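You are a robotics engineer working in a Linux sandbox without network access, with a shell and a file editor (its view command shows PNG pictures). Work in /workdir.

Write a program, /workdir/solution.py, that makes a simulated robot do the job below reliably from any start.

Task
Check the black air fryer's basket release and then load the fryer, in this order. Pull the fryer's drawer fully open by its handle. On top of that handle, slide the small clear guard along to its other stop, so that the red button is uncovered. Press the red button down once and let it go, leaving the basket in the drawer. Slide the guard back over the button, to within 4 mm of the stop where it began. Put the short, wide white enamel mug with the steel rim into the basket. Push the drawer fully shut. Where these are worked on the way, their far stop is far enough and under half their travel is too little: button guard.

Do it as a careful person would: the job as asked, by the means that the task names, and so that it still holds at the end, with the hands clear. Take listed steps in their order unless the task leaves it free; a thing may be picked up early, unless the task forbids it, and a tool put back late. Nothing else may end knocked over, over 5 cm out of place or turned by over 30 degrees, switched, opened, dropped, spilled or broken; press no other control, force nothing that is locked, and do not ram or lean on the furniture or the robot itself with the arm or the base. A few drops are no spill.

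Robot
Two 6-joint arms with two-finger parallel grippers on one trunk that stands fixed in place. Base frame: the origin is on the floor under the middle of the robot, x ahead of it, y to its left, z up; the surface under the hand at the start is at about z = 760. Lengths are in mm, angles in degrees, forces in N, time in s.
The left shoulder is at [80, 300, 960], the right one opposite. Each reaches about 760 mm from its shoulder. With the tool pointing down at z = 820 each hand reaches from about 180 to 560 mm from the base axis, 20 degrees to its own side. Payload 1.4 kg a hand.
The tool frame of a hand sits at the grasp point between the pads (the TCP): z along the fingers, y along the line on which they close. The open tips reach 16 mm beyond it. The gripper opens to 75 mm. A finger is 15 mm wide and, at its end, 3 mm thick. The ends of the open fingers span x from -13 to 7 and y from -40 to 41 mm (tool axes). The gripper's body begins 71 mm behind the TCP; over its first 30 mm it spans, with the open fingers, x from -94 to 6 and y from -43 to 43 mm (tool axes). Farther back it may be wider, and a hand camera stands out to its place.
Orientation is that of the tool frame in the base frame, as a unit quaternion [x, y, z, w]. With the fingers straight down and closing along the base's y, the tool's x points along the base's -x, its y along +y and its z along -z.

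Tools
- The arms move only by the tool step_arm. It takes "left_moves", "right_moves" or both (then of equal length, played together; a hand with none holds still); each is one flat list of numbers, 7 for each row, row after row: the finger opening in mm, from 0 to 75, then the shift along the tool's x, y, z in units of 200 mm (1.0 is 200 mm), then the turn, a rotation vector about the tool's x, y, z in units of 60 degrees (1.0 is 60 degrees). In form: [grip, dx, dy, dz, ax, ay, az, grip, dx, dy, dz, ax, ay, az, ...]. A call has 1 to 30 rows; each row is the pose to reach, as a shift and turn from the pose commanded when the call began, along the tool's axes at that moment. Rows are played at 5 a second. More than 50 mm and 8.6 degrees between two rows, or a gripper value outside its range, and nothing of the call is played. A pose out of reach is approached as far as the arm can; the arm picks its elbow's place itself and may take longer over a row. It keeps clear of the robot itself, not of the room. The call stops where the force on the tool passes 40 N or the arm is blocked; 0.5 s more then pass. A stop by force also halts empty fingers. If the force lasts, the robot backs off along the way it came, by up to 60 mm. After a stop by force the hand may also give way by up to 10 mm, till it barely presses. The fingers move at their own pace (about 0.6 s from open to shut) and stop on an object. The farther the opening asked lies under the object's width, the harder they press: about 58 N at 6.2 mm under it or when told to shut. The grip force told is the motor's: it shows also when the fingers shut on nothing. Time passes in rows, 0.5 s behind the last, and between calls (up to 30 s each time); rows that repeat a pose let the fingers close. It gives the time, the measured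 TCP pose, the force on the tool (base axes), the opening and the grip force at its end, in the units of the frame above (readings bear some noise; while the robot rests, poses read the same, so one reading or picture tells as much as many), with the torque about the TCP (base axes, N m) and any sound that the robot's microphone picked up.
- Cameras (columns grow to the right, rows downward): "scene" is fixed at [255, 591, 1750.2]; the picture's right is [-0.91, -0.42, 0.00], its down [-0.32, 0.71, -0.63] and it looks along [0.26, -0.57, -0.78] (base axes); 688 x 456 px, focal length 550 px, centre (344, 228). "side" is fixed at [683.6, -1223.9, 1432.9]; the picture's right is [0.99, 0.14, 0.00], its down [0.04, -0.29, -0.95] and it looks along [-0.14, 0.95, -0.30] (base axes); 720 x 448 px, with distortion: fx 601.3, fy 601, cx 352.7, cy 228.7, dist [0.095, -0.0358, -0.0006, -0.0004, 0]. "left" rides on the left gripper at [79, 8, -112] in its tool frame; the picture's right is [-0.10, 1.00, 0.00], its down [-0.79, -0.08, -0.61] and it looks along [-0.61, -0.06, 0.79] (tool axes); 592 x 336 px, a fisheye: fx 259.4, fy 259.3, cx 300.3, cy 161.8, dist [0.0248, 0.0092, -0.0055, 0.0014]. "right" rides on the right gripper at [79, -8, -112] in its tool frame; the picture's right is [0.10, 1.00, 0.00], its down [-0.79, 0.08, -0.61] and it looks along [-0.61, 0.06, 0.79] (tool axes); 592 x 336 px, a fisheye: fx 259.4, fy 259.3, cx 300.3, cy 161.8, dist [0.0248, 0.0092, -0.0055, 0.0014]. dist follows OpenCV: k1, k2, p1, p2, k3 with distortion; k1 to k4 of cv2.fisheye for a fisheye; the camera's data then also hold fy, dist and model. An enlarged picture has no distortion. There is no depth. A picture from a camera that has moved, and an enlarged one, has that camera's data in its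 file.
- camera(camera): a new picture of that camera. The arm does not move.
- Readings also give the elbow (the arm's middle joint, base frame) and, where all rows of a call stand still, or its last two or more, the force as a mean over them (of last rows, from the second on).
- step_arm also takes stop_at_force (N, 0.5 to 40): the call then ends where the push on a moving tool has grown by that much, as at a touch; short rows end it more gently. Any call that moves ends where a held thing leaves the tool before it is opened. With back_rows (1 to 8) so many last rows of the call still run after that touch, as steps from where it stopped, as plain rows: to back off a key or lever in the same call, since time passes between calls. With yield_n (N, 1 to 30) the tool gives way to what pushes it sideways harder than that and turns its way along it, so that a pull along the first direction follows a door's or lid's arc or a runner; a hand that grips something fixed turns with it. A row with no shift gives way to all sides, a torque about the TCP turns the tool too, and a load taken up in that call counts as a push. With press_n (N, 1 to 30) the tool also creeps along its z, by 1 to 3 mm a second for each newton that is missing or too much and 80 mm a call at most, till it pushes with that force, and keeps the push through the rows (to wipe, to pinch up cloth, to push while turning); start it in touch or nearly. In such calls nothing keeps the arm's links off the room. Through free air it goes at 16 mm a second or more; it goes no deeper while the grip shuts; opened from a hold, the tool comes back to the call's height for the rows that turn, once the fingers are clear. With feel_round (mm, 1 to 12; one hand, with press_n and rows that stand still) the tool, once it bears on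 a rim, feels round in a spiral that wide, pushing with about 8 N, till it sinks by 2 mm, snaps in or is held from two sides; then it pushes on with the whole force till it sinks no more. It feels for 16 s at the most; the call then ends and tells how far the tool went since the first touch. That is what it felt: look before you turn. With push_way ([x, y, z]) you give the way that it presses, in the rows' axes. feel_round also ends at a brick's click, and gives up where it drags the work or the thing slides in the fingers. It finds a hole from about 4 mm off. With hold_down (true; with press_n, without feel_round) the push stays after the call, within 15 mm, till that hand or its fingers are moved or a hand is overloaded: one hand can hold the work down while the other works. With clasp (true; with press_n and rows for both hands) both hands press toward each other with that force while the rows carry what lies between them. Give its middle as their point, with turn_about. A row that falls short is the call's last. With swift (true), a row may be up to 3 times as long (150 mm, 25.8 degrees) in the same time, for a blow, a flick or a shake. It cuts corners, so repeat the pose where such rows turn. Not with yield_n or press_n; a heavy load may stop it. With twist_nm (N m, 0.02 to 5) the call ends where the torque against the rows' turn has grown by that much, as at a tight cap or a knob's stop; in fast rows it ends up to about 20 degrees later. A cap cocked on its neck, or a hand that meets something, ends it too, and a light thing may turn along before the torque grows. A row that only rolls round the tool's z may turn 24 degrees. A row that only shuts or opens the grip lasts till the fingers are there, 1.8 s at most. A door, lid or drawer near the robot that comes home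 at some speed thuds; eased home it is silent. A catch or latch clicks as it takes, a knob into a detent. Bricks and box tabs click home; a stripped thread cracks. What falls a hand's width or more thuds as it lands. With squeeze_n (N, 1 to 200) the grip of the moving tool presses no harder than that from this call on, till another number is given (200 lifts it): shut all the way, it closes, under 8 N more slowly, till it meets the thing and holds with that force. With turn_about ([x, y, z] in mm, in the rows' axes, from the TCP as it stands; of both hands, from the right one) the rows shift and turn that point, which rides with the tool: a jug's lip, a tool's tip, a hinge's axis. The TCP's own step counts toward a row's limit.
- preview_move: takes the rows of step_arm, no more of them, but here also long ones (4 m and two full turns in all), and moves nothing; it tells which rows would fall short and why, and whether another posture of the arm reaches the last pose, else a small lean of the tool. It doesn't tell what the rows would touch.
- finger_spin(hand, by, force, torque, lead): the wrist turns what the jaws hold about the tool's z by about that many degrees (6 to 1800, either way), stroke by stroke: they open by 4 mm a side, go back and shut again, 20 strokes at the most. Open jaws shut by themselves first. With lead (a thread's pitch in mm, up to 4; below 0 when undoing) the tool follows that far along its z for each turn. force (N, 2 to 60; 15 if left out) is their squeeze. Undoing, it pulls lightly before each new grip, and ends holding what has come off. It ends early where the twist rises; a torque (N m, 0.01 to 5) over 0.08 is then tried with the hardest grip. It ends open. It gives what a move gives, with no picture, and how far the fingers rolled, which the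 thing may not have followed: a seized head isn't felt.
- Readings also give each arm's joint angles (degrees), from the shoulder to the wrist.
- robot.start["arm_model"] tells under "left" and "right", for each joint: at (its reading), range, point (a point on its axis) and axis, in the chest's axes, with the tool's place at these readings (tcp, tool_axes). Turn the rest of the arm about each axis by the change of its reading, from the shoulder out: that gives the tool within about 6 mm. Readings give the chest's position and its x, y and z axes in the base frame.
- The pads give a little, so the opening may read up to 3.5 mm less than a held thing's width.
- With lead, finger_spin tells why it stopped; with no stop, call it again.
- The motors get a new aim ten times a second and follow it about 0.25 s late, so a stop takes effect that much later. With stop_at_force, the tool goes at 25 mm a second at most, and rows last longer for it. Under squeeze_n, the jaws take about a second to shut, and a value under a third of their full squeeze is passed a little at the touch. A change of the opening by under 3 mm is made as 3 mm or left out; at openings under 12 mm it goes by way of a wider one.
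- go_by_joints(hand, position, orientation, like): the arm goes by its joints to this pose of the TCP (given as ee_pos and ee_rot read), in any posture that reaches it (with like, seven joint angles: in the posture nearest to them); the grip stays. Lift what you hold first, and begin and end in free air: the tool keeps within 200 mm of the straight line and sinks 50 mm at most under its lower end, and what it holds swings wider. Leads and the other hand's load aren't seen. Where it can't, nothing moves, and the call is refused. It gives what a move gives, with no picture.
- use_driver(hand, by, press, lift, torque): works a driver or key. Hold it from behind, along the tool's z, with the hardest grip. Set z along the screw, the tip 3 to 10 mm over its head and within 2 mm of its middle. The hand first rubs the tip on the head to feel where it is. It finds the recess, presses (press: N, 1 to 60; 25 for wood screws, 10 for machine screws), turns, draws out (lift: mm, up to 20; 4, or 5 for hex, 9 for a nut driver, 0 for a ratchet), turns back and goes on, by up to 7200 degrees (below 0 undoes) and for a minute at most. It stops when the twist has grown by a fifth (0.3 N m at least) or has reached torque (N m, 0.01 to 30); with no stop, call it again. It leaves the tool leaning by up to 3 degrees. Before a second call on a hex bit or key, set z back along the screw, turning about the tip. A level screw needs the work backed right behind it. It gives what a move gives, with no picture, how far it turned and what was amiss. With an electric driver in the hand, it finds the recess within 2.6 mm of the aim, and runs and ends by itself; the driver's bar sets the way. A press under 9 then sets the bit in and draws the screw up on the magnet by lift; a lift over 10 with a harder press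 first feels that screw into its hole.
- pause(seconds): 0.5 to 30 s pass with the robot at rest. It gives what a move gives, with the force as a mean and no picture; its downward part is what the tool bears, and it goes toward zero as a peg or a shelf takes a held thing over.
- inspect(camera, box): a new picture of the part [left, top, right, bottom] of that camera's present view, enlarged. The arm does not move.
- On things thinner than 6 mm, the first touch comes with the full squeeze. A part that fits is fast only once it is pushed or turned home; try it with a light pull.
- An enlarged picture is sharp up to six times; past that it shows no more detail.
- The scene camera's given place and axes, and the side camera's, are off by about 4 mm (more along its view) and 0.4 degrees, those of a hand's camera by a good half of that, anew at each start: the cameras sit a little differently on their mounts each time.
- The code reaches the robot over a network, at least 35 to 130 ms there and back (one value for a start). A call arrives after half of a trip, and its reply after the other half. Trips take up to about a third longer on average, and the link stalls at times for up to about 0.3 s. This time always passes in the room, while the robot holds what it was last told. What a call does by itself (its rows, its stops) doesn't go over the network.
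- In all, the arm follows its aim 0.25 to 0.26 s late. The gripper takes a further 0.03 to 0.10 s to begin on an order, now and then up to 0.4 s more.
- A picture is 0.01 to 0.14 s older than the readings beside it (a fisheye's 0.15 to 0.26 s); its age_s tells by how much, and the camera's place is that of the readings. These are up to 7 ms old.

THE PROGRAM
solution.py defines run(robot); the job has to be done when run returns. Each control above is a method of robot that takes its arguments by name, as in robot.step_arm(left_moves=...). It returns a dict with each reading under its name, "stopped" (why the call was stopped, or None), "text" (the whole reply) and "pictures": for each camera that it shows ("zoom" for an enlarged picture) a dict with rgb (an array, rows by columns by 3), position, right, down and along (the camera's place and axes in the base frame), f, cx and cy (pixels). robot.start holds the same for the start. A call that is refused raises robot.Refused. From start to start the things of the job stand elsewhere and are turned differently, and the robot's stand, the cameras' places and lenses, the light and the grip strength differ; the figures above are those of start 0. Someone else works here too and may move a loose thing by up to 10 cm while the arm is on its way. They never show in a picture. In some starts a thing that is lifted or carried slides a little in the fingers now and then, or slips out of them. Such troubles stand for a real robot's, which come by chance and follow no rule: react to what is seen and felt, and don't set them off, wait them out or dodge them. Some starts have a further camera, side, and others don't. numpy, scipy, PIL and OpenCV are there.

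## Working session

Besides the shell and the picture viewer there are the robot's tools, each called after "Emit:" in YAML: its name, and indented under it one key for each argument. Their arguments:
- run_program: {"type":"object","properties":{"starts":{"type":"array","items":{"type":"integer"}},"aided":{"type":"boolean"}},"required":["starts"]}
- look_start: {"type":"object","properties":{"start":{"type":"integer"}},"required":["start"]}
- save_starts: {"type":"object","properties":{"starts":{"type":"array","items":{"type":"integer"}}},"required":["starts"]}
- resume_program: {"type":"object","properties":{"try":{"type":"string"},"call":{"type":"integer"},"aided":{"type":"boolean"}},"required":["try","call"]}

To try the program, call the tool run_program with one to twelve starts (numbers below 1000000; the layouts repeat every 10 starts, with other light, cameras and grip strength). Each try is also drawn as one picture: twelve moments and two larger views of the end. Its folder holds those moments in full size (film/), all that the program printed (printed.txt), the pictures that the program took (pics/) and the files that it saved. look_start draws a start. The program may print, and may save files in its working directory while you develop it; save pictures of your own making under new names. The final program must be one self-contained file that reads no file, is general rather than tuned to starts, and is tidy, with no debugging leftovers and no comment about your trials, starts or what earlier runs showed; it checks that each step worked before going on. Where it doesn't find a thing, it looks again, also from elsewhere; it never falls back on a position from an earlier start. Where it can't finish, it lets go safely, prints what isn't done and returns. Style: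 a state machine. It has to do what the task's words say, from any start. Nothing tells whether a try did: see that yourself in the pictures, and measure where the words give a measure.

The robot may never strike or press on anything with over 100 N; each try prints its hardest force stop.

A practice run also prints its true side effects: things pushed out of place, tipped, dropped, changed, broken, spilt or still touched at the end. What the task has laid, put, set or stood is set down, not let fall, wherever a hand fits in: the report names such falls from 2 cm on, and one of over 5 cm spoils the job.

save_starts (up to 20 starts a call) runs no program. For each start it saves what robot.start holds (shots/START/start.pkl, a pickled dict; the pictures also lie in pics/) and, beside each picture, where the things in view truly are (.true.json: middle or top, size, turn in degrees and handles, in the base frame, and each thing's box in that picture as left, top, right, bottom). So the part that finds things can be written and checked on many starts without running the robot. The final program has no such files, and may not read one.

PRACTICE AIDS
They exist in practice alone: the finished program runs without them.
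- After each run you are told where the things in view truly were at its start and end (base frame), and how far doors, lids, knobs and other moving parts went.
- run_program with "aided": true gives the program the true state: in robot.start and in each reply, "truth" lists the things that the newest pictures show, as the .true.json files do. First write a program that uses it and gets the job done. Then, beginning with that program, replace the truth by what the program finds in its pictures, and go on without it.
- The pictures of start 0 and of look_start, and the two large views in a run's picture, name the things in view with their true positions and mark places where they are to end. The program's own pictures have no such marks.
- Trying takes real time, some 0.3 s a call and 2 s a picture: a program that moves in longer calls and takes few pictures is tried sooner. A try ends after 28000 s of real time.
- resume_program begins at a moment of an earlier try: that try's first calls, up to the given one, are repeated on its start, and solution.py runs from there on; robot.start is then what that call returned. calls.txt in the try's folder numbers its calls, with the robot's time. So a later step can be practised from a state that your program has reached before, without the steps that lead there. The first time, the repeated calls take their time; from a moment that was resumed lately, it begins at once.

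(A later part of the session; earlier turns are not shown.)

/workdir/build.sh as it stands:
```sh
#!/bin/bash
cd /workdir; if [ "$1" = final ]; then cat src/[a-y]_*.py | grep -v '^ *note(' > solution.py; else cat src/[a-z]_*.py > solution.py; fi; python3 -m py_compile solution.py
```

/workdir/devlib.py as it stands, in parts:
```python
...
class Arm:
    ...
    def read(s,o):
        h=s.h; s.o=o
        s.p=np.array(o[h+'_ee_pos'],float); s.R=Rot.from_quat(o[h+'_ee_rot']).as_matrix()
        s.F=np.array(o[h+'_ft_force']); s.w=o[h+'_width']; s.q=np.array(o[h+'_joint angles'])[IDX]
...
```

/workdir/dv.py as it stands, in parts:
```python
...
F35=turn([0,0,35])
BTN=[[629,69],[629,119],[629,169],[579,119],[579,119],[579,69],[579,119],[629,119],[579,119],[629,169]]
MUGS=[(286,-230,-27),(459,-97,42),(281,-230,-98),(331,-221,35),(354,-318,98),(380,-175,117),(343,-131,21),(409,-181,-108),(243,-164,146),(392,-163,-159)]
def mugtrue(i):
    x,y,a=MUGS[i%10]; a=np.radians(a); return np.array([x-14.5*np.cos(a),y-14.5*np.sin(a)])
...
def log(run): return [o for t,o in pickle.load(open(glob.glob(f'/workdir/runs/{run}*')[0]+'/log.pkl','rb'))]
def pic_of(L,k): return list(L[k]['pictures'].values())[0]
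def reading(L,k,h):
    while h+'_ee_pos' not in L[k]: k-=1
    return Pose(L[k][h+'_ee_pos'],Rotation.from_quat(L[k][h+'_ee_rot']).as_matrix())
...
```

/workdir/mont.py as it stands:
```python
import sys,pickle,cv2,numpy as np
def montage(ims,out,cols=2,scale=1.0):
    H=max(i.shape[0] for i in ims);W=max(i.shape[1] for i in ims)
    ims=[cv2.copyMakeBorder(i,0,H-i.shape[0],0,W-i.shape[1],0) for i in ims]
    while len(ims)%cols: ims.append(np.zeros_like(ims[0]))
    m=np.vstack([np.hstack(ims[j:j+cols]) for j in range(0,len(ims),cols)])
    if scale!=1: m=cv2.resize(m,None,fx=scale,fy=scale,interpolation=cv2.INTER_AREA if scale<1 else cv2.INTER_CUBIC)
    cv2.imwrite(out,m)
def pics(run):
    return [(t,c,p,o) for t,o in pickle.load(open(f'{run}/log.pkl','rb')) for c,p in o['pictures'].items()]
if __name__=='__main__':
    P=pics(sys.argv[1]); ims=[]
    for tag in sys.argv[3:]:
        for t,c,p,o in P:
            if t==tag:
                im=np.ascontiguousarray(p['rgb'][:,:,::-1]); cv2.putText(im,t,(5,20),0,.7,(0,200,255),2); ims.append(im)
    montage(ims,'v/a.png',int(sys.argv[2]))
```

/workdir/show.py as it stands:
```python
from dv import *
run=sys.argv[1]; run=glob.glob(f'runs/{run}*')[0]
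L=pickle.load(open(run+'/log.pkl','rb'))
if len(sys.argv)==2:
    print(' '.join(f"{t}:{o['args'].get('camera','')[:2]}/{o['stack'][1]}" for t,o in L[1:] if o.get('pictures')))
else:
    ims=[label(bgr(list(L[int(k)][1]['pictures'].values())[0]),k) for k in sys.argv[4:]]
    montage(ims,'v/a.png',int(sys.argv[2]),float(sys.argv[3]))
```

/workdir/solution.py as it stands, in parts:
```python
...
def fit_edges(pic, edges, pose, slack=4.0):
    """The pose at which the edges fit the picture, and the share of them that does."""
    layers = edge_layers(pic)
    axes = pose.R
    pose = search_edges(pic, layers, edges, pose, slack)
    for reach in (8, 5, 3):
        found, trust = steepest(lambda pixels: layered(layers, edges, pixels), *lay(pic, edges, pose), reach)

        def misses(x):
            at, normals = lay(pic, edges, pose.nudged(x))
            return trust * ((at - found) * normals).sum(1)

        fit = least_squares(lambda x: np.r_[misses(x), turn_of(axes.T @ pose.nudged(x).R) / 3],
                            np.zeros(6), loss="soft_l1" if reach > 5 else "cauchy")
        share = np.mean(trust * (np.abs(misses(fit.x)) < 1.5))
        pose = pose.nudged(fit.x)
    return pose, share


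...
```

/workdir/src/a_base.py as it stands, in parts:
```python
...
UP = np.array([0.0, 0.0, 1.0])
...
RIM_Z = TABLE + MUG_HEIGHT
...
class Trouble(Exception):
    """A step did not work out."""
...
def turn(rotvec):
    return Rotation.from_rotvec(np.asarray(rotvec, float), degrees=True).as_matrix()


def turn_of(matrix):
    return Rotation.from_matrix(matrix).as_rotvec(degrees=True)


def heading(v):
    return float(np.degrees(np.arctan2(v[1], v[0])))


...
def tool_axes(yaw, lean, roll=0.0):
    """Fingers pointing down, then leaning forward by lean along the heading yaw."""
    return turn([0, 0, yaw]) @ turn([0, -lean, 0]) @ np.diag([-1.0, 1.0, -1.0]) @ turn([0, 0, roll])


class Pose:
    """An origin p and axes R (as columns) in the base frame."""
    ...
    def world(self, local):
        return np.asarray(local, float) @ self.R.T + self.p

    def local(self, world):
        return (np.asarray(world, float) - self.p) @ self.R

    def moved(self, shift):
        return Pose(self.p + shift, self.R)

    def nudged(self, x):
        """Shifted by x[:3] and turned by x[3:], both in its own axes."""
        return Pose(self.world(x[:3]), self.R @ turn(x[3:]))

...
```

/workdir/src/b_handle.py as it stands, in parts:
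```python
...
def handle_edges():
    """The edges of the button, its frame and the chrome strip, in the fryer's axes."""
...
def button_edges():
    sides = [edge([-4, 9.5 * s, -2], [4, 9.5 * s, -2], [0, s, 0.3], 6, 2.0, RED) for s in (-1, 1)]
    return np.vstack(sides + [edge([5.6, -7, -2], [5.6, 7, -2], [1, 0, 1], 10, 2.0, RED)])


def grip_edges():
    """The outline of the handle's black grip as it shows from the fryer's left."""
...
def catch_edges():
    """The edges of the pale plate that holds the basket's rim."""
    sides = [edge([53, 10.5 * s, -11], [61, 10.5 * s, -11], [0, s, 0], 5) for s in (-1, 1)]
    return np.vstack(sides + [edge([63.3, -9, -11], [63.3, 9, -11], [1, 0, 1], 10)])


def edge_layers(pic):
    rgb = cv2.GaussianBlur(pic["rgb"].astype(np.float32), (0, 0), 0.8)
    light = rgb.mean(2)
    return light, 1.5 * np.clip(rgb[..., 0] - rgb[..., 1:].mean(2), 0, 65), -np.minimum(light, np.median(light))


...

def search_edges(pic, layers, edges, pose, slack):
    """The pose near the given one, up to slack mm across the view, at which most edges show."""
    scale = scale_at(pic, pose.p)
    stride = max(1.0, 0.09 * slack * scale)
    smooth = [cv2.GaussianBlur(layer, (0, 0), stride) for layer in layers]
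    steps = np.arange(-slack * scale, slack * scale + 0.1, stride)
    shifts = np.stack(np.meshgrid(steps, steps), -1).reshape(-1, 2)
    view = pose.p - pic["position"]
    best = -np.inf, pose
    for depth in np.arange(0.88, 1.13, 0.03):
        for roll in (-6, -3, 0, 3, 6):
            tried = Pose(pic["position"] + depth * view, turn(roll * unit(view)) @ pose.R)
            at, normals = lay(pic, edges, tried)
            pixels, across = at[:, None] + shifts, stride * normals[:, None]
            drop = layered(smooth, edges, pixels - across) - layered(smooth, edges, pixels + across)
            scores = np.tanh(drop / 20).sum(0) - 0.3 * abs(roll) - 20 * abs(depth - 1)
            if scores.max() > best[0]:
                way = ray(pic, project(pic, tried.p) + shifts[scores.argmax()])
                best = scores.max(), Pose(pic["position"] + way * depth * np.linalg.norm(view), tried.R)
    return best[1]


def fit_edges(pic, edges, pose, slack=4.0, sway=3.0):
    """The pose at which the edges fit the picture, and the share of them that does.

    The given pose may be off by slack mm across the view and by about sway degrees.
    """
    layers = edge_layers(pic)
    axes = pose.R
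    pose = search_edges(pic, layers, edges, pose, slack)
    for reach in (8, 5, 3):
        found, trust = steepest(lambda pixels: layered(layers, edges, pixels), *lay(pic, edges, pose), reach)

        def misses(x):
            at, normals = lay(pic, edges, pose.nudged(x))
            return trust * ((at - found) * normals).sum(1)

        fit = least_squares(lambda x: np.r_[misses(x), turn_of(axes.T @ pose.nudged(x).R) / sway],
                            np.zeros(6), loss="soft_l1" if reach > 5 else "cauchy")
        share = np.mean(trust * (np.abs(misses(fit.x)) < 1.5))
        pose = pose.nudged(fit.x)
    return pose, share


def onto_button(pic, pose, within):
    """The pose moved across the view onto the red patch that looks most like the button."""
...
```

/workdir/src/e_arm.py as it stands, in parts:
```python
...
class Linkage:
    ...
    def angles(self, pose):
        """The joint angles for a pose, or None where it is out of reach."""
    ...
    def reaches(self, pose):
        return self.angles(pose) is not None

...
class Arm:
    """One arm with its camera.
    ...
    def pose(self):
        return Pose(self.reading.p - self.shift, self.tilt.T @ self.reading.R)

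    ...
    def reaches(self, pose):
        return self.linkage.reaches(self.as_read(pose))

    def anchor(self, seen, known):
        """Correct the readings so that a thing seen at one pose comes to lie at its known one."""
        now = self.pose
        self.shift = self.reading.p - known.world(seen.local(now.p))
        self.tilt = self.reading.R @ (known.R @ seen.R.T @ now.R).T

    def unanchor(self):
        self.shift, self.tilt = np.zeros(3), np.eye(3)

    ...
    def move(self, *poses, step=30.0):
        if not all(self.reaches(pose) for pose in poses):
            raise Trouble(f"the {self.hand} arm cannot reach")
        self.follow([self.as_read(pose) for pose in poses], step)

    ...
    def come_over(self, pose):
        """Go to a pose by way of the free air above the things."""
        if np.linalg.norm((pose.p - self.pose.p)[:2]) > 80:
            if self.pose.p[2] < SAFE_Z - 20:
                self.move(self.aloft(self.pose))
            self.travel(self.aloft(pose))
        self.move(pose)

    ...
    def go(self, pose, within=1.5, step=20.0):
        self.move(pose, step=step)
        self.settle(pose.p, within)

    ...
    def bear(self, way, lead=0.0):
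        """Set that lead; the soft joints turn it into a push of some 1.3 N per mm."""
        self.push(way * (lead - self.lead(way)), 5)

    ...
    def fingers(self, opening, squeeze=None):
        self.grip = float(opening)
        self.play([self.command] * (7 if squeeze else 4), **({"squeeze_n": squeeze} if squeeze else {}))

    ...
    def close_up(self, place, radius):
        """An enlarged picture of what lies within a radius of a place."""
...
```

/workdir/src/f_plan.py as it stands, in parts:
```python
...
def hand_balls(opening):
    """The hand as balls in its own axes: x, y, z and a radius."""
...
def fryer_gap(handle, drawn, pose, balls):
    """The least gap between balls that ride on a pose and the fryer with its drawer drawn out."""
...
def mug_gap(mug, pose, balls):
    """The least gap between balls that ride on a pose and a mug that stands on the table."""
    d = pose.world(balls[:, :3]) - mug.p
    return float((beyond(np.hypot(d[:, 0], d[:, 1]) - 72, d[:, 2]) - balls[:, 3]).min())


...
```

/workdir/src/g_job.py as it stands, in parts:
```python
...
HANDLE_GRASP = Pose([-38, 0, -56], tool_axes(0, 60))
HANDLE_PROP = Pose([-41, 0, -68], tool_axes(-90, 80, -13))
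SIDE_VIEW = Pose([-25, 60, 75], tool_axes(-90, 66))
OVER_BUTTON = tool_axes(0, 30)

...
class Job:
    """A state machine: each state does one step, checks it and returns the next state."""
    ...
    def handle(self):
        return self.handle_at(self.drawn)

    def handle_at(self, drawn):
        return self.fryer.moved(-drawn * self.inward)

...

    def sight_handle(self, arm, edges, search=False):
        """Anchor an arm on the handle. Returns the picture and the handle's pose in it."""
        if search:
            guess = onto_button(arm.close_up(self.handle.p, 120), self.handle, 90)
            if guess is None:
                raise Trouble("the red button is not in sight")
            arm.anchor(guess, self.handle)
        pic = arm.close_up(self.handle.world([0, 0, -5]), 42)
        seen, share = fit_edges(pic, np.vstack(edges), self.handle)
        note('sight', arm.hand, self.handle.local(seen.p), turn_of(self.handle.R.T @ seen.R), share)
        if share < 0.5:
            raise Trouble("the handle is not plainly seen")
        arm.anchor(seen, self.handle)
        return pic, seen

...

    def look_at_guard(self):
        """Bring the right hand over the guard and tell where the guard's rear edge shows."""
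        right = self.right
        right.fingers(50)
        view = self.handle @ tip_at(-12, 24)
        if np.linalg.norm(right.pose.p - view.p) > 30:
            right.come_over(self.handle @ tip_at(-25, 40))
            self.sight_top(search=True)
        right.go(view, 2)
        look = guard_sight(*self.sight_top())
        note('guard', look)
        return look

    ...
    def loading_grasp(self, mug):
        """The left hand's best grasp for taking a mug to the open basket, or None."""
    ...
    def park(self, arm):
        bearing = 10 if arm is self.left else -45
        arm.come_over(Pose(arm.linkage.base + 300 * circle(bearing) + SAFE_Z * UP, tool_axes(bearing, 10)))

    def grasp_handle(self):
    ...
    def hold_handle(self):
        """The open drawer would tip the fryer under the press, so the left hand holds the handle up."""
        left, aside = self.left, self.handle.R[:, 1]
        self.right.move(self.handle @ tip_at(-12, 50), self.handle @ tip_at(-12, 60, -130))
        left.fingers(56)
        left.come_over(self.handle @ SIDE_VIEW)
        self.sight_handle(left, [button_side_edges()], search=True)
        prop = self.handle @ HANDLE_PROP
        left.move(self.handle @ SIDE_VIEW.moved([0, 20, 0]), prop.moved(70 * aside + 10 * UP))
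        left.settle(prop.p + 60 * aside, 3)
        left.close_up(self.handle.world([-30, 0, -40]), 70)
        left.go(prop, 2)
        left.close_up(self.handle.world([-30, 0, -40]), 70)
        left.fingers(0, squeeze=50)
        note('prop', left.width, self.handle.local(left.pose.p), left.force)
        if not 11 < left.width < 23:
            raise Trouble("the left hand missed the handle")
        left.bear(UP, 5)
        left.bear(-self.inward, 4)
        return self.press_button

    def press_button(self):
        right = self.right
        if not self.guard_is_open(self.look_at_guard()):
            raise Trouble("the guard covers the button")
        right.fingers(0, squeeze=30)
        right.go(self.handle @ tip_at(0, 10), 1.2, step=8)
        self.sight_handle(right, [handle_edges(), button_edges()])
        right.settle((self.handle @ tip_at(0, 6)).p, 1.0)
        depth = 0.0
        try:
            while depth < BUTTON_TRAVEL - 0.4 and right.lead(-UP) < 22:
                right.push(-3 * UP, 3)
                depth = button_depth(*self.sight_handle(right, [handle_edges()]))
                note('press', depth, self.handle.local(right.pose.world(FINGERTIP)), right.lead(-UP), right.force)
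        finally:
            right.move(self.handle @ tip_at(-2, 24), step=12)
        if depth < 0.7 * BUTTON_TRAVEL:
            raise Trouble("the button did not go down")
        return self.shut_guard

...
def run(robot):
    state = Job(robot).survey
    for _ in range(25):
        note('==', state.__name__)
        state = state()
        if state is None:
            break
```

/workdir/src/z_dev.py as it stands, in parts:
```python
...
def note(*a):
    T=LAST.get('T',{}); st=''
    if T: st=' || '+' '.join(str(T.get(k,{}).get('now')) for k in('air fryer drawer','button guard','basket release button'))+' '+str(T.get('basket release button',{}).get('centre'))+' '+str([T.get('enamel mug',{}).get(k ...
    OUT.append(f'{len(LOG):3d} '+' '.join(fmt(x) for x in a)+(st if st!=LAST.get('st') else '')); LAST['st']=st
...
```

View /workdir/v/a.png

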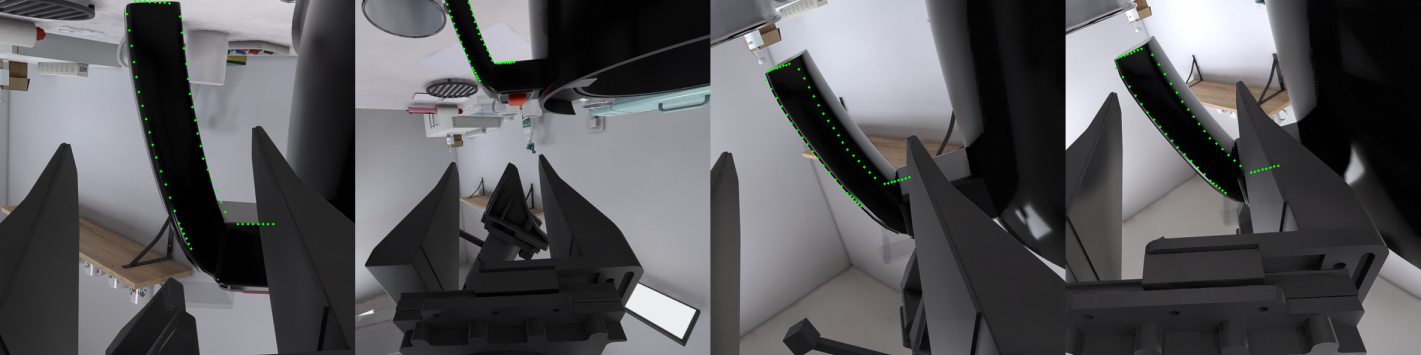

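```bash
cd /workdir && python3 - <<'E'
s=open('src/b_handle.py').read()
s=s.replace('''def fit_edges(pic, edges, pose, slack=4.0, sway=3.0):
    """The pose at which the edges fit the picture, and the share of them that does.

    The given pose may be off by slack mm across the view and by about sway degrees.
    """''','''def fit_edges(pic, edges, pose):
    """The pose at which the edges fit the picture, and the share of them that does."""''').replace("pose.nudged(x).R) / sway]","pose.nudged(x).R) / 3]")
s=s.replace("    pose = search_edges(pic, layers, edges, pose, slack)\n","    pose, _ = search_edges(pic, edges, pose, 4.0)\n")
s=s.replace('''def search_edges(pic, layers, edges, pose, slack):
    """The pose near the given one, up to slack mm across the view, at which most edges show."""''','''def search_edges(pic, edges, pose, slack):
    """The pose near the given one, up to slack mm across the view, at which most edges show, and their share."""''')
s=s.replace("stride) for layer in layers]","stride) for layer in edge_layers(pic)]")
s=s.replace('''tried.R)
    return best[1]
''','''tried.R)
    return best[1], best[0] / len(edges)
''')
open('src/b_handle.py','w').write(s)

s=open('src/g_job.py').read()
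s=s.replace('''HANDLE_PROP = Pose([-41, 0, -68], tool_axes(-90, 80, -13))
SIDE_VIEW = Pose([-25, 60, 75], tool_axes(-90, 66))
''','''HANDLE_PROP = Pose([-42.5, 5, -75], tool_axes(-90, 80, -13))
SIDE_VIEW = Pose([-25, 70, 75], tool_axes(-90, 66))
GRIP_VIEW = Pose([-50, 70, -40], tool_axes(-90, 80))
''')
old=s[s.index('    def sight_handle'):s.index('    def look_at_guard')]
s=s.replace(old,'''    def sight_button(self, arm):
        """Anchor an arm roughly on the red button."""
        seen = onto_button(arm.close_up(self.handle.p, 120), self.handle, 90)
        if seen is None:
            raise Trouble("the red button is not in sight")
        note('button', arm.hand, self.handle.local(seen.p))
        arm.anchor(seen, self.handle)

    def sight_top(self, edges=None):
        """Anchor the right arm on the handle's top. Returns the picture and the handle's pose in it."""
        if edges is None:
            edges = np.vstack([handle_edges(), button_edges()] + [catch_edges()] * (self.drawn > 100))
        pic = self.right.close_up(self.handle.world([0, 0, -5]), 42)
        seen, share = fit_edges(pic, edges, self.handle)
        note('sight', self.handle.local(seen.p), turn_of(self.handle.R.T @ seen.R), share)
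        if share < 0.5:
            raise Trouble("the handle's top is not plainly seen")
        self.right.anchor(seen, self.handle)
        return pic, seen

    def sight_grip(self):
        """Anchor the left arm on the outline of the handle's grip."""
        pic = self.left.close_up(self.handle.world([-35, 16, -58]), 75)
        seen, _ = search_edges(pic, grip_edges(), self.handle, 22)
        seen, share = search_edges(pic, grip_edges(), seen, 7)
        note('grip', self.handle.local(seen.p), turn_of(self.handle.R.T @ seen.R), share)
        if share < 0.45:
            raise Trouble("the handle's grip is not plainly seen")
        self.left.anchor(seen, self.handle)

''')
s=s.replace('''            self.sight_top(search=True)
''','''            self.sight_button(right)
            self.sight_top()
''').replace('''        self.sight_top(search=True)
''','''        self.sight_button(right)
        self.sight_top()
''')
s=s.replace("self.sight_handle(right, [handle_edges(), button_edges()])","self.sight_top(np.vstack([handle_edges(), button_edges()]))").replace("self.sight_handle(right, [handle_edges()])","self.sight_top(handle_edges())")
old=s[s.index('        left.come_over(self.handle @ SIDE_VIEW)'):s.index('        return self.press_button')]
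s=s.replace(old,'''        left.come_over(self.handle @ SIDE_VIEW)
        self.sight_button(left)
        left.move(self.handle @ GRIP_VIEW.moved([0, 10, 0]))
        self.sight_grip()
        prop = self.handle @ HANDLE_PROP
        left.go(prop.moved(45 * aside), 3)
        note('lead', self.handle.R.T @ (left.command.p - left.reading.p))
        left.close_up(self.handle.world([-30, 0, -40]), 70)
        left.go(prop, 3, step=10)
        note('lead', self.handle.R.T @ (left.command.p - left.reading.p))
        left.close_up(self.handle.world([-30, 0, -40]), 70)
        left.bear(aside)
        left.fingers(0, squeeze=50)
        note('prop', left.width, self.handle.local(left.pose.p), left.force, self.handle.R.T @ (left.command.p - left.reading.p))
        if not 11 < left.width < 23:
            raise Trouble("the left hand missed the handle")
        left.bear(UP, 5)
        left.bear(-self.inward, 4)
        note('prop', left.width, self.handle.local(left.pose.p), left.force, self.handle.R.T @ (left.command.p - left.reading.p))
''')
s=s.replace('''    for _ in range(25):
        note('==', state.__name__)
        state = state()
        if state is None:
            break
''','''    visits = {}
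    while state:
        visits[state.__name__] = visits.get(state.__name__, 0) + 1
        if visits[state.__name__] > 3:
            break
        note('==', state.__name__)
        state = state()
''')
open('src/g_job.py','w').write(s)
E
cat > t_side.py <<'E'
from dv import *
for run,k,H in (('012',107,Pose([387,-16.5,955],F35)),('012',101,Pose([387,-16.5,955],F35)),('010',84,Pose([387,-16.5,955],F35))):
    L=log(run); p=pic_of(L,k); E_=grip_edges()
    for off in ([0,0,0],[-10,8,15],[-15,-10,10],[0,15,0]):
        t=time.time(); f,sh=search_edges(p,E_,H.nudged(np.r_[off,0,0,0]),22); f,sh=search_edges(p,E_,f,7)
        print(run,k,H.local(f.p),turn_of(H.R.T@f.R),round(sh,2),round(time.time()-t,2),'cam',f.local(p['position']))
class R: pass
r=R(); r.start=pickle.load(open('shots/0/start.pkl','rb')); L=Arm(r,'left')
for lay_ in (0,1,2,3,5):
    O=Pose(np.r_[BTN[lay_],955],F35).moved(-235*F35[:,0])
    for P in (SIDE_VIEW,GRIP_VIEW.moved([0,10,0]),HANDLE_PROP.moved([0,45,0])):
        print(lay_,[None if (a:=L.linkage.angles((O@P).moved(d))) is None else int(a[2]) for d in ([0,0,0],[-20,0,0],[-20,20,0],[0,20,20])],end=' ')
    print()
E
python3 t_side.py; ./build.sh
```

```text
012 107 [-8.88  2.42 13.62] [-1.09  2.62 -0.98] 0.72 0.26 cam [-60.21 165.85 -76.14]
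012 107 [-8.66  2.05 14.45] [-0.86  2.61 -1.2 ] 0.69 0.26 cam [-61.02 165.69 -77.64]
012 107 [-9.1   0.49 13.87] [-0.88  2.6  -1.22] 0.65 0.27 cam [-60.7  167.25 -76.96]
012 107 [-8.37 -0.05 14.75] [-1.17  2.56 -1.05] 0.61 0.27 cam [-61.   168.35 -76.95]
012 101 [-6.   -2.59 21.07] [0. 0. 0.] 0.65 0.27 cam [-16.12 207.05  26.33]
012 101 [-6.67  1.53 21.88] [0. 0. 0.] 0.7 0.26 cam [-15.45 202.93  25.52]
012 101 [-6.24  1.9  22.14] [0. 0. 0.] 0.68 0.26 cam [-15.88 202.56  25.26]
012 101 [-10.17 -13.38  18.01] [ 0.59 -2.82 -1.01] 0.59 0.29 cam [-14.4 217.9  27.8]
010 84 [-25.94   5.64  12.23] [-0.8   0.19  0.4 ] 0.59 0.25 cam [  -8.22  140.45 -117.21]
010 84 [-26.96   3.44  12.14] [-0.26 -0.09 -0.06] 0.61 0.26 cam [  -8.89  141.47 -118.4 ]
010 84 [-43.4  -33.11  20.8 ] [-0.03 -2.39  1.81] 0.4 0.24 cam [   8.18  177.29 -127.95]
010 84 [-21.69  11.35   8.57] [-1.03  2.28 -1.76] 0.58 0.25 cam [ -13.39  134.67 -113.59]
0 [119, 122, 124, 117] 0 [149, 152, 156, 151] 0 [142, 146, 149, 145] 
1 [125, 128, 129, 122] 1 [157, 160, 163, 158] 1 [150, 154, 156, 152] 
2 [128, 132, 133, 125] 2 [162, 166, 168, 162] 2 [156, 160, 162, 157] 
3 [132, 134, 136, 129] 3 [165, 168, None, 166] 3 [159, 162, 165, 161] 
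5 [126, 128, 131, 124] 5 [157, 159, 163, 159] 5 [150, 153, 157, 154] 
```

```bash
cd /workdir && sed -i 's/GRIP_VIEW.moved(\[0, 10, 0\])/GRIP_VIEW/; s/GRIP_VIEW = Pose(\[-50, 70, -40\]/GRIP_VIEW = Pose([-48, 68, -38]/' src/g_job.py && ./build.sh
```

```text
(no output)
```

Emit:
run_program:
  starts: [6]
  aided: true

```text
start 6: the program ran to its end; ended at 209 s after 187 calls; force stops 0; side effects: none; picture: runs/013_start6/film.png
truly, at the start (base frame, mm): air fryer drawer middle [646.0, 165.0, 864.0], slid to 0.0 (shut 0.0, open 235.0); button guard middle [578.0, 118.0, 956.0], slid to 0.0 (shut 0.0, open 22.0); basket release button middle [579.0, 119.0, 950.0], slid to -0.0 (shut 0.0, open 5.0); enamel mug middle [343.0, -131.0, 799.0], turned 21.0 degrees; butcher paper sheet middle [540.0, -366.0, 760.0], its own corners [[522.0, -217.0, 760.0], [420.0, -456.0, 761.0], [559.0, -515.0, 761.0], [660.0, -276.0, 760.0]], 100% lying open; tape dispenser middle [584.0, 438.0, 801.0], turned 43.0 degrees; tape drum middle [597.0, 450.0, 825.0], turned to -0.0 degrees (shut 0.0, open 360.0); narrow heat tape roll middle [595.0, 453.0, 824.0], turned 43.0 degrees; tumbler lid middle [542.0, -62.0, 768.0], turned -70.0 degrees; seam tape middle [675.0, -185.0, 806.0], turned -55.0 degrees; air fryer timer dial middle [633.0, 156.0, 1045.0], turned to 0.0 degrees (shut 0.0, open 300.0); fryer basket middle [710.0, 210.0, 866.0], turned -145.0 degrees; steel tumbler middle [689.0, -131.0, 802.0], turned -63.0 degrees; air fryer middle [713.0, 212.0, 912.0], turned -145.0 degrees; tumbler transfer paper middle [695.0, -133.0, 806.0], its own corners [[634.0, -183.0, 838.0], [650.0, -201.0, 806.0], [781.0, -128.0, 812.0], [763.0, -106.0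, 839.0]], 30% lying open; air fryer temperature dial middle [677.0, 185.0, 1066.0], turned to 0.0 degrees (shut 0.0, open 240.0)
truly, at the end (base frame, mm): air fryer drawer middle [454.0, 30.0, 864.0], slid to 235.0 (shut 0.0, open 235.0); button guard middle [386.0, -18.0, 956.0], slid to 0.0 (shut 0.0, open 22.0); basket release button middle [387.0, -17.0, 950.0], slid to -0.0 (shut 0.0, open 5.0); enamel mug middle [343.0, -131.0, 799.0], turned 21.0 degrees; air fryer basket top [517.0, 75.0, 807.0], turned -145.0 degrees; air fryer timer dial middle [633.0, 156.0, 1045.0], turned to 0.0 degrees (shut 0.0, open 300.0); tape drum middle [597.0, 450.0, 825.0], turned to -0.0 degrees (shut 0.0, open 360.0); narrow heat tape roll middle [595.0, 453.0, 824.0], turned 43.0 degrees; basket catch middle [427.0, 12.0, 941.0], slid to -0.0 (shut 0.0, open 12.0); air fryer temperature dial middle [677.0, 185.0, 1066.0], turned to 0.0 degrees (shut 0.0, open 240.0); fryer basket middle [517.0, 75.0, 866.0], turned -145.0 degrees; oven glove middle [292.0, 621.0, 774.0], turned -86.0 degrees; butcher paper sheet middle [540.0, -366.0, 760.0], its own corners [[522.0, -217.0, 760.0], [420.0, -456.0, 761.0], [559.0, -515.0, 761.0], [660.0, -276.0, 760.0]], 100% lying open; trivet middle [580.0, -620.0, 769.0], turned -85.0 degrees; air fryer middle [712.0, 212.0, 912.0], turned -145.0 degrees; coaster blank middle [530.0, -770.0, 762.0], turned -84.0 degrees
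truly, parts that move: air fryer drawer slides from 0 (shut) to 235 (open) mm: 0 at the start, 0 to 235 on the way, 235 at the end; button guard slides from 0 (shut) to 22 (open) mm: 0 at the start, 0 to 22 on the way, 0 at the end; basket release button slides from 0 (shut) to 5 (open) mm: -0 at the start, -0 to 5 on the way, -0 at the end; tape drum turns from 0 (shut) to 360 (open) degrees: -0 at the start, -0 to -0 on the way, -0 at the end; air fryer timer dial turns from 0 (shut) to 300 (open) degrees: 0 at the start, 0 to 0 on the way, 0 at the end; air fryer temperature dial turns from 0 (shut) to 240 (open) degrees: 0 at the start, 0 to 0 on the way, 0 at the end; green silicone wrap hasp turns from 0 (shut) to -80 (open) degrees: 128 at the start, 128 to 128 on the way, 128 at the end; basket catch slides from 0 (shut) to 12 (open) mm: -0 at the start, -0 to 12.5 on the way, -0 at the end
.base + 300 * circle(bearing) + SAFE_Z * UP, tool_axes(bearing, 10)))
    ~~~~~~~~~~~~~^^^^^^^^^^^^^^^^^^^^^^^^^^^^^^^^^^^^^^^^^^^^^^^^^^^^^^^^^^^^^^^^^^^^^^^^^^^^^^^^^^^^^^
  File "solution.py", line 647, in come_over
    self.move(pose)
    ~~~~~~~~~^^^^^^
  File "solution.py", line 625, in move
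    raise Trouble(f"the {self.hand} arm cannot reach")
<run_path>.Trouble: the left arm cannot reach
```

```bash
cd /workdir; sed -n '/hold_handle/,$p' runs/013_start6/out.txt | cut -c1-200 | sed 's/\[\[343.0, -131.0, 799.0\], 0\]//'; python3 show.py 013
```

```text
 94 == hold_handle
 99 button left [-2.4 -4.2 21.4]
101 grip [ 0.8  5.7 -3.8] [-0.5  2.7 -1.3] 0.82
103 lead [ 1.8 -1.6  0.8]
106 lead [ 0.5 -2.5 -3.9] || 234.9 22.0 -0.0 [387.0, -17.0, 950.0] 
109 prop 18.00 [-44.    6.5 -75.6] [-0.6  0.6  0.3] [ 1.9 -0.2 -1.2] || 234.0 22.0 -0.0 [388.0, -16.0, 950.0] 
111 prop 18.00 [-45.7   6.  -74.9] [ 4.   0.8 -5. ] [-2.6  0.3  4.3] || 234.1 22.0 -0.0 [388.0, -16.0, 950.0] 
111 == press_button
115 button right [0.4 2.2 0.7] || 234.2 22.0 -0.0 [388.0, -16.0, 950.0] 
116 sight [ 0.2 -0.2 -0.6] [ 0.1 -0.1  0.3] 0.90
119 sight [ 0.1  0.3 -0.1] [ 0.   0.1 -0. ] 0.96
119 guard (1.00 0.48 4.74)
123 sight [ 0.  -0.3  0.3] [0.4 0.8 0.3] 0.96 || 234.3 22.0 -0.0 [388.0, -16.0, 950.0] 
133 sight [-0.1 -1.3  0.3] [-0.  -0.6 -0.1] 0.97 || 234.5 22.0 -0.0 [387.0, -16.0, 950.0] 
133 press -0.25 [0.1 0.9 6. ] 0.23 [ 0.5  0.2 -0.1]
135 sight [-0.1  0.2  0.4] [ 0.  -0.1  0. ] 0.97
135 press -0.25 [1.4 1.3 3.8] 1.43 [1.4 1.9 1.9]
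137 sight [-0.2 -0.4 -0.5] [-0.   0.  -0.1] 0.97 || 234.5 22.0 -0.0 [387.0, -17.0, 950.0] 
137 press -0.25 [1.7 1.5 3.1] 3.23 [1.5 1.8 1.7]
139 sight [0.  0.5 0.2] [ 0.  -0.1  0.1] 0.97 || 234.6 22.0 0.9 [387.0, -17.0, 949.0] 
139 press 1.25 [1.7 1.4 0.4] 3.73 [1.8 1.8 2.4]
141 sight [ 0.2 -0.3 -0.2] [-0.  0. -0.] 0.95 || 234.6 22.0 2.0 [387.0, -17.0, 948.0] 
141 press 2.00 [ 1.5  1.6 -0.7] 5.43 [1.9 2.4 4.2]
142 SOUND heard: click || 234.6 22.0 3.7 [387.0, -17.0, 946.0] 
143 sight [ 0.1  0.1 -0.2] [ 0. -0.  0.] 0.95
143 press 3.50 [ 1.4  1.5 -2.1] 6.83 [2.3 2.9 4.4]
145 sight [-0.  -0.3  0. ] [ 0.  0. -0.] 0.95
145 press 3.50 [ 1.3  1.9 -2.4] 9.53 [1.2 0.7 6.3]
147 sight [0.  0.5 0. ] [-0.  0. -0.] 0.95 || 234.6 22.0 5.0 [387.0, -17.0, 945.0] 
147 press 5.00 [ 1.5  1.2 -4.2] 10.83 [0.7 1.8 6.3]
148 == shut_guard || 234.6 22.0 -0.0 [387.0, -17.0, 950.0] 
153 sight [-0.2 -0.1  0.5] [-0.4 -0.2 -0.3] 0.89 || 234.7 22.0 -0.0 [387.0, -17.0, 950.0] 
153 guard (0.25 0.45 4.88)
158 sight [ 0.   1.2 -0.2] [0.1 0.2 0.1] 0.98 || 234.8 22.0 -0.0 [387.0, -17.0, 950.0] 
164 pinch 32.10 [-24.3   0.2  -0.3] || 234.9 22.0 -0.0 [387.0, -17.0, 950.0] 
173 slid True 13.29 32.10 [-2.  -0.2 -0.6] || 235.0 -0.0 -0.0 [387.0, -17.0, 950.0] 
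176 == shut_guard || 235.0 0.0 -0.0 [387.0, -17.0, 950.0] 
180 sight [-0.2 -0.  -0.4] [-0.  -0.2 -0. ] 0.93
180 guard (0.00 1.56 3.68)
180 == free_handle
Traceback (most recent call last):
  File "solution.py", line 1301, in run
    try: _run(Spy(robot))
         ~~~~^^^^^^^^^^^^
  File "solution.py", line 1265, in run
    state = state()
  File "solution.py", line 1204, in free_handle
    self.park(left)
    ~~~~~~~~~^^^^^^
  File "solution.py", line 1023, in park
    arm.come_over(Pose(arm.linkage.base + 300 * circle(bearing) + SAFE_Z * UP, tool_axes(bearing, 10)))
    ~~~~~~~~~~~~~^^^^^^^^^^^^^^^^^^^^^^^^^^^^^^^^^^^^^^^^^^^^^^^^^^^^^^^^^^^^^^^^^^^^^^^^^^^^^^^^^^^^^^
  File "solution.py", line 647, in come_over
    self.move(pose)
    ~~~~~~~~~^^^^^^
  File "solution.py", line 625, in move
    raise Trouble(f"the {self.hand} arm cannot reach")
<run_path>.Trouble: the left arm cannot reach

1:le/calibrate 3:ri/calibrate 7:sc/viewpoints 8:sc/viewpoints 9:sc/handle_votes 10:si/handle_votes 14:ri/sight_mug 15:ri/sight_mug 20:ri/sight_button 21:ri/sight_top 61:ri/sight_button 62:ri/sight_top 71:ri/sight_top 74:ri/sight_top 93:ri/sight_top 98:le/sight_button 100:le/sight_grip 103:le/hold_handle 106:le/hold_handle 114:ri/sight_button 115:ri/sight_top 118:ri/sight_top 122:ri/sight_top 132:ri/sight_top 134:ri/sight_top 136:ri/sight_top 138:ri/sight_top 140:ri/sight_top 142:ri/sight_top 144:ri/sight_top 146:ri/sight_top 152:ri/sight_top 157:ri/sight_top 179:ri/sight_top
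```

```bash
cd /workdir && python3 - <<'E'
s=open('src/g_job.py').read()
s=s.replace('''        bearing = 10 if arm is self.left else -45
''','''        bearing = 10 if arm is self.left else -45
        arm.unanchor()
''')
s=s.replace('''        self.sight_top()
        grasp = self.handle @ HANDLE_GRASP
''','''        self.sight_top()
        self.fryer = self.fryer.moved(right.shift * [1, 1, 0])
        right.shift *= UP
        grasp = self.handle @ HANDLE_GRASP
''')
s=s.replace('''        left.close_up(self.handle.world([-30, 0, -40]), 70)
''','')
s=s.replace('''        note('lead', self.handle.R.T @ (left.command.p - left.reading.p))
''','')
s=s.replace('''        note('prop', left.width, self.handle.local(left.pose.p), left.force, self.handle.R.T @ (left.command.p - left.reading.p))
        return''','''        return''')
open('src/g_job.py','w').write(s)
E
./build.sh; python3 - <<'E'
from dv import *
d=json.load(open(glob.glob('shots/0/pics/*scene.true.json')[0] if glob.glob('shots/0/pics/*scene.true.json') else glob.glob('shots/0/*scene*.true.json')[0]))
print([t for t in (d if isinstance(d,list) else d['things']) if 'enamel' in t['name']])
class R: pass
r=R(); r.start=pickle.load(open('shots/0/start.pkl','rb')); J=Job(r)
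for i in range(10):
    J.fryer=Pose(np.r_[BTN[i],955],F35); mug=Pose(np.r_[mugtrue(i),RIM_Z],turn([0,0,MUGS[i][2]]))
    h=J.handle_at(235)
    g=[min(mug_gap(mug,J.handle_at(d)@Pose(HANDLE_GRASP.p,tool_axes(0,lean)),hand_balls(60)) for d in np.arange(0,281,20)) for lean in (60,50)]
    gp=min(mug_gap(mug,h@HANDLE_PROP.moved([0,v,0]),hand_balls(60)) for v in (0,30,60))
    gb=fryer_gap(h,235,Pose(np.zeros(3),np.eye(3)),np.c_[mug.p[None]-[0,0,20],72])
    t=time.time(); gr=J.loading_grasp(mug)
    print(i,h.local(mug.p),np.round(g,1),round(gp),round(gb),gr and (round(heading(gr.R[:,2])),np.round(gr.R[2,2],2)),round(time.time()-t,1),[J.right.reaches(J.fryer@Pose(HANDLE_GRASP.p+[20,0,0],tool_axes(0,l))) for l in (45,50,55,60)])
E
```

```text
[{'name': 'enamel mug', 'centre': [286.0, -230.0, 799.0], 'size': [112.0, 83.0, 78.0], 'yaw': -27.0, 'tilt': 0, 'foot_top_z': [760.0, 838.0], 'box': [468, 205, 517, 257]}]
0 [-224.28  -35.39 -118.  ] [25.3 51.7] 90 91 (-58, np.float64(-0.88)) 3.0 [False, True, True, True]
1 [ -42.54  -81.2  -118.  ] [26.3 50.3] 31 -12 None 0.1 [False, False, True, True]
2 [-269.03 -116.63 -118.  ] [46.8 66.9] 155 136 (-77, np.float64(-0.93)) 2.3 [False, False, False, False]
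3 [-177.67 -136.26 -118.  ] [57.8 75.8] 101 45 (-84, np.float64(-0.88)) 0.6 [True, True, True, True]
4 [-206.54 -241.83 -118.  ] [154.4 163.2] 199 149 None 0.1 [True, True, True, True]
5 [ -69.98 -100.09 -118.  ] [33.  50.3] 48 7 None 0.1 [True, True, True, True]
6 [-115.78  -65.92 -118.  ] [25.3 50.3] 44 -17 (-58, np.float64(-0.93)) 2.2 [True, True, True, True]
7 [-105.71 -110.83 -118.  ] [39.4 51.8] 56 18 None 0.1 [False, False, True, True]
8 [-197.36  -52.64 -118.  ] [25.3 51.7] 72 64 (-58, np.float64(-0.88)) 2.2 [True, True, True, True]
9 [-135.5  -139.53 -118.  ] [60.5 71.2] 84 47 (-43, np.float64(-0.88)) 1.7 [False, False, False, False]
```

Emit:
run_program:
  starts: [6]
  aided: true

```text
start 6: the program ran to its end; ended at 331 s after 281 calls; force stops 0; side effects: none; picture: runs/014_start6/film.png
truly, at the start (base frame, mm): air fryer drawer middle [646.0, 165.0, 864.0], slid to 0.0 (shut 0.0, open 235.0); button guard middle [578.0, 118.0, 956.0], slid to 0.0 (shut 0.0, open 22.0); basket release button middle [579.0, 119.0, 950.0], slid to -0.0 (shut 0.0, open 5.0); enamel mug middle [343.0, -131.0, 799.0], turned 21.0 degrees; butcher paper sheet middle [540.0, -366.0, 760.0], its own corners [[522.0, -217.0, 760.0], [420.0, -456.0, 761.0], [559.0, -515.0, 761.0], [660.0, -276.0, 760.0]], 100% lying open; tape dispenser middle [584.0, 438.0, 801.0], turned 43.0 degrees; tape drum middle [597.0, 450.0, 825.0], turned to -0.0 degrees (shut 0.0, open 360.0); narrow heat tape roll middle [595.0, 453.0, 824.0], turned 43.0 degrees; tumbler lid middle [542.0, -62.0, 768.0], turned -70.0 degrees; seam tape middle [675.0, -185.0, 806.0], turned -55.0 degrees; air fryer timer dial middle [633.0, 156.0, 1045.0], turned to 0.0 degrees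 (shut 0.0, open 300.0); fryer basket middle [710.0, 210.0, 866.0], turned -145.0 degrees; steel tumbler middle [689.0, -131.0, 802.0], turned -63.0 degrees; air fryer middle [713.0, 212.0, 912.0], turned -145.0 degrees; tumbler transfer paper middle [695.0, -133.0, 806.0], its own corners [[634.0, -183.0, 838.0], [650.0, -201.0, 806.0], [781.0, -128.0, 812.0], [763.0, -106.0, 839.0]], 30% lying open; air fryer temperature dial middle [677.0, 185.0, 1066.0], turned to 0.0 degrees (shut 0.0, open 240.0)
truly, at the end (base frame, mm): air fryer drawer middle [646.0, 165.0, 864.0], slid to -0.0 (shut 0.0, open 235.0); button guard middle [577.0, 118.0, 956.0], slid to 0.0 (shut 0.0, open 22.0); basket release button middle [578.0, 119.0, 950.0], slid to -0.0 (shut 0.0, open 5.0); enamel mug middle [734.0, 232.0, 847.0], turned 22.0 degrees; air fryer basket top [710.0, 209.0, 807.0], turned -145.0 degrees; tape drum middle [597.0, 450.0, 825.0], turned to -0.0 degrees (shut 0.0, open 360.0); narrow heat tape roll middle [595.0, 453.0, 824.0], turned 43.0 degrees; air fryer timer dial middle [632.0, 156.0, 1045.0], turned to 0.0 degrees (shut 0.0, open 300.0); basket catch middle [619.0, 147.0, 941.0], slid to -0.0 (shut 0.0, open 12.0); air fryer temperature dial middle [677.0, 185.0, 1066.0], turned to 0.0 degrees (shut 0.0, open 240.0); oven glove middle [292.0, 621.0, 774.0], turned -86.0 degrees; air fryer middle [712.0, 211.0, 912.0], turned -145.0 degrees; butcher paper sheet middle [540.0, -366.0, 760.0], its own corners [[522.0, -217.0, 760.0], [420.0, -456.0, 761.0], [559.0, -515.0, 761.0], [660.0, -276.0, 760.0]], 100% lying open; trivet middle [580.0, -620.0, 769.0], turned -85.0 degrees; fryer basket middle [710.0, 209.0, 866.0], turned -145.0 degrees
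truly, parts that move: air fryer drawer slides from 0 (shut) to 235 (open) mm: 0 at the start, 0 to 235 on the way, -0 at the end; button guard slides from 0 (shut) to 22 (open) mm: 0 at the start, 0 to 22 on the way, 0 at the end; basket release button slides from 0 (shut) to 5 (open) mm: -0 at the start, -0 to 5 on the way, -0 at the end; tape drum turns from 0 (shut) to 360 (open) degrees: -0 at the start, -0 to -0 on the way, -0 at the end; air fryer timer dial turns from 0 (shut) to 300 (open) degrees: 0 at the start, 0 to 0 on the way, 0 at the end; air fryer temperature dial turns from 0 (shut) to 240 (open) degrees: 0 at the start, 0 to 0 on the way, 0 at the end; green silicone wrap hasp turns from 0 (shut) to -80 (open) degrees: 128 at the start, 128 to 128 on the way, 128 at the end; basket catch slides from 0 (shut) to 12 (open) mm: -0 at the start, -0 to 12.5 on the way, -0 at the end
```

```bash
cd /workdir; cp solution.py v/sol_014.py; sed -n '/free_handle/,$p' runs/014_start6/out.txt | cut -c1-220 | sed 's/235.0 0.0 -0.0 \[387.0, -17.0, 950.0\]//'; python3 show.py 014 | tr ' ' '\n' | tail -16 | tr '\n' ' '
```

```text
171 == free_handle
180 == take_mug || 235.0 0.0 -0.0 [386.0, -16.0, 950.0] [[343.0, -131.0, 799.0], 0]
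181 votes scene 0.67 [ 325.9 -131.7  837. ] 25.00 14.27
182 votes side 0.64 [ 327.4 -127.2  837. ] 20.00 28.63
186 wide left 0.34 [ 318.9 -156.7  837. ]
187 rim [ 326.  -143.   858.2] [-2.8 -1.8 -0. ] 0.81
187 mug [ 326.  -143.   858.2] 20.00 ([ 292.6 -163.1  846.2] -59.03)
192 again [-9.8 -1.4 -1.2] 0.77
195 mug grip 4.10 || 235.0 0.0 -0.0 [386.0, -16.0, 950.0] [[342.0, -128.0, 800.0], 1]
198 held [ 0.1  3.7 -6.5] [-5.3 -0.8 -0.1] 0.37 4.10 || 235.0 0.0 -0.0 [386.0, -16.0, 950.0] [[342.0, -127.0, 815.0], 0]
198 == load_mug
200 held [-1.7  4.8 -5.6] [-5.7 -1.3 -0.4] 0.36 4.10 || 235.0 0.0 -0.0 [386.0, -16.0, 950.0] [[340.0, -130.0, 1004.0], 13]
200 way 12.06 [487.6  70.8 872. ] -60.72 [167.   8. -71.]
204 held [-6.7 10.8  0.5] [-4.2  2.6  0.1] 0.50 4.10 || 235.0 0.0 -0.0 [386.0, -16.0, 950.0] [[535.0, 96.0, 1001.0], 9]
208 down [-9.7  4.1 -7.3] || 235.0 0.0 -0.0 [386.0, -16.0, 950.0] [[536.0, 98.0, 978.0], 6]
211 down [ 3.  -0.6  1.3] || 235.0 0.0 -0.0 [386.0, -16.0, 950.0] [[535.0, 100.0, 953.0], 3]
217 down [-6.   2.5 -3.7] || 235.0 0.0 -0.0 [386.0, -16.0, 950.0] [[536.0, 99.0, 928.0], 3]
225 down [-7.6  3.4 -4.2] || 235.0 0.0 -0.0 [386.0, -16.0, 950.0] [[536.0, 99.0, 902.0], 3]
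230 down [ 4.2 -2.   0.8] || 235.0 0.0 -0.0 [386.0, -16.0, 950.0] [[536.0, 99.0, 878.0], 3]
237 down [-5.1  2.4 -1.6] || 235.0 0.0 -0.0 [386.0, -16.0, 950.0] [[536.0, 99.0, 852.0], 3]
240 down [ 3.5 -3.6 10. ] || 234.8 0.0 -0.0 [376.0, -21.0, 930.0] [[537.0, 97.0, 840.0], 3]
246 == shut_drawer || 234.6 0.0 -0.0 [385.0, -15.0, 950.0] [[541.0, 99.0, 847.0], 0]
250 button right [0.1 3.6 0.4]
251 sight [0.3 0.  0.7] [-0.3 -1.   1. ] 0.89
255 grip 35.00
270 SOUND heard: click || 0.5 0.0 -0.0 [578.0, 118.0, 950.0] [[734.0, 232.0, 847.0], 0]
275 pushed True [-0.2 -2.1  1.7] 14.58 [-15.3 -13.3   3.8] || -0.0 0.0 -0.0 [578.0, 119.0, 950.0] [[734.0, 232.0, 847.0], 0]
144:ri/sight_top 170:ri/sight_top 180:sc/handle_votes 181:si/handle_votes 185:le/sight_mug 186:le/sight_mug 191:le/pick 197:le/sight_held 199:le/sight_held 203:le/sight_held 204:le/load_mug 205:le/load_mug 240:le/load_mug 243:le/load_mug 249:ri/sight_button 250:ri/sight_top 
```

View /workdir/runs/014_start6/film.png

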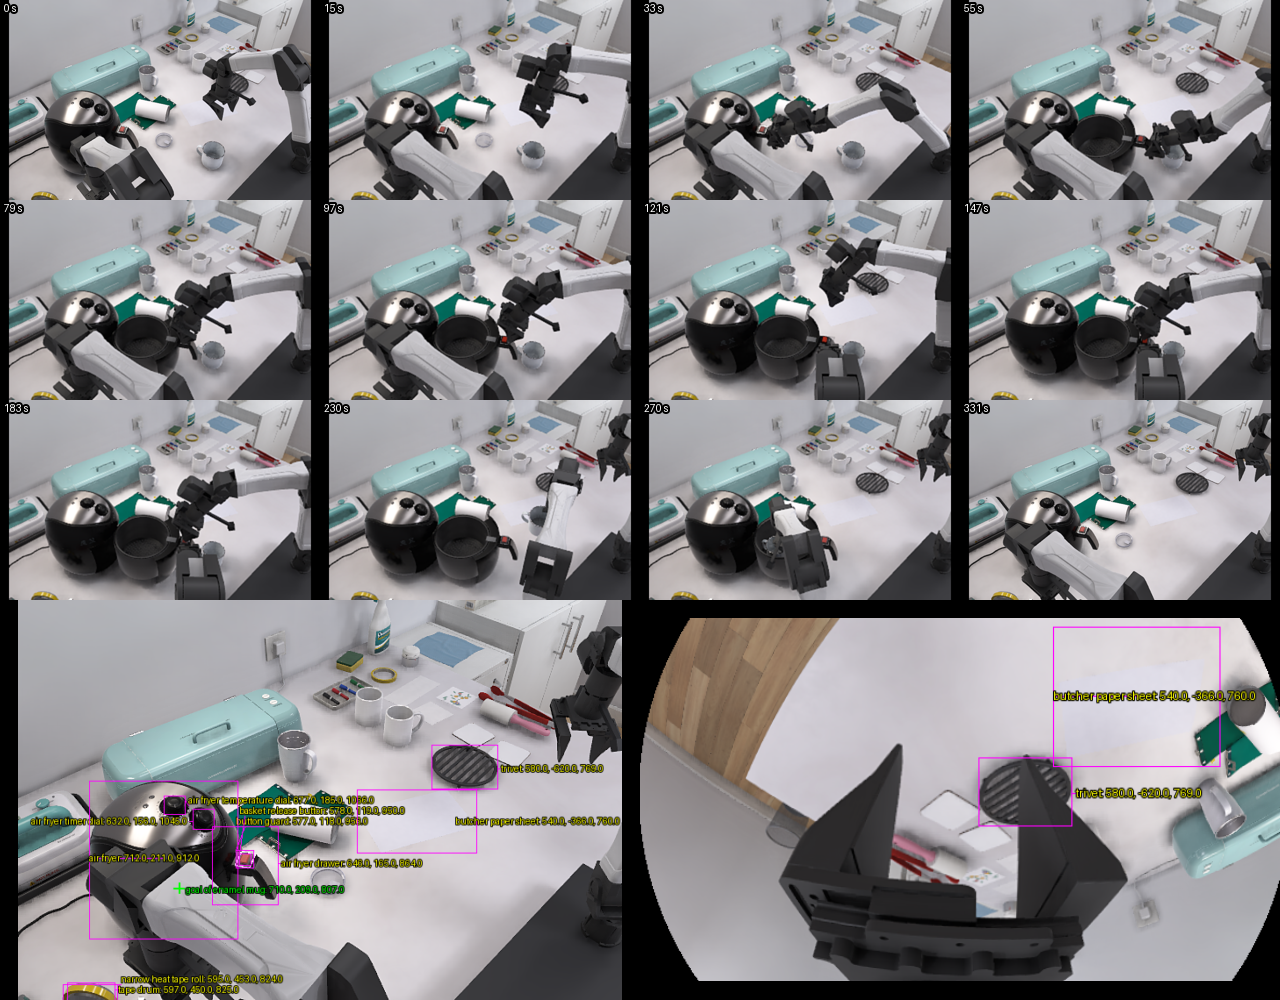

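```bash
cd /workdir && python3 show.py 014 4 0.62 186 191 197 203 204 205 240 243
```

```text
(no output)
```

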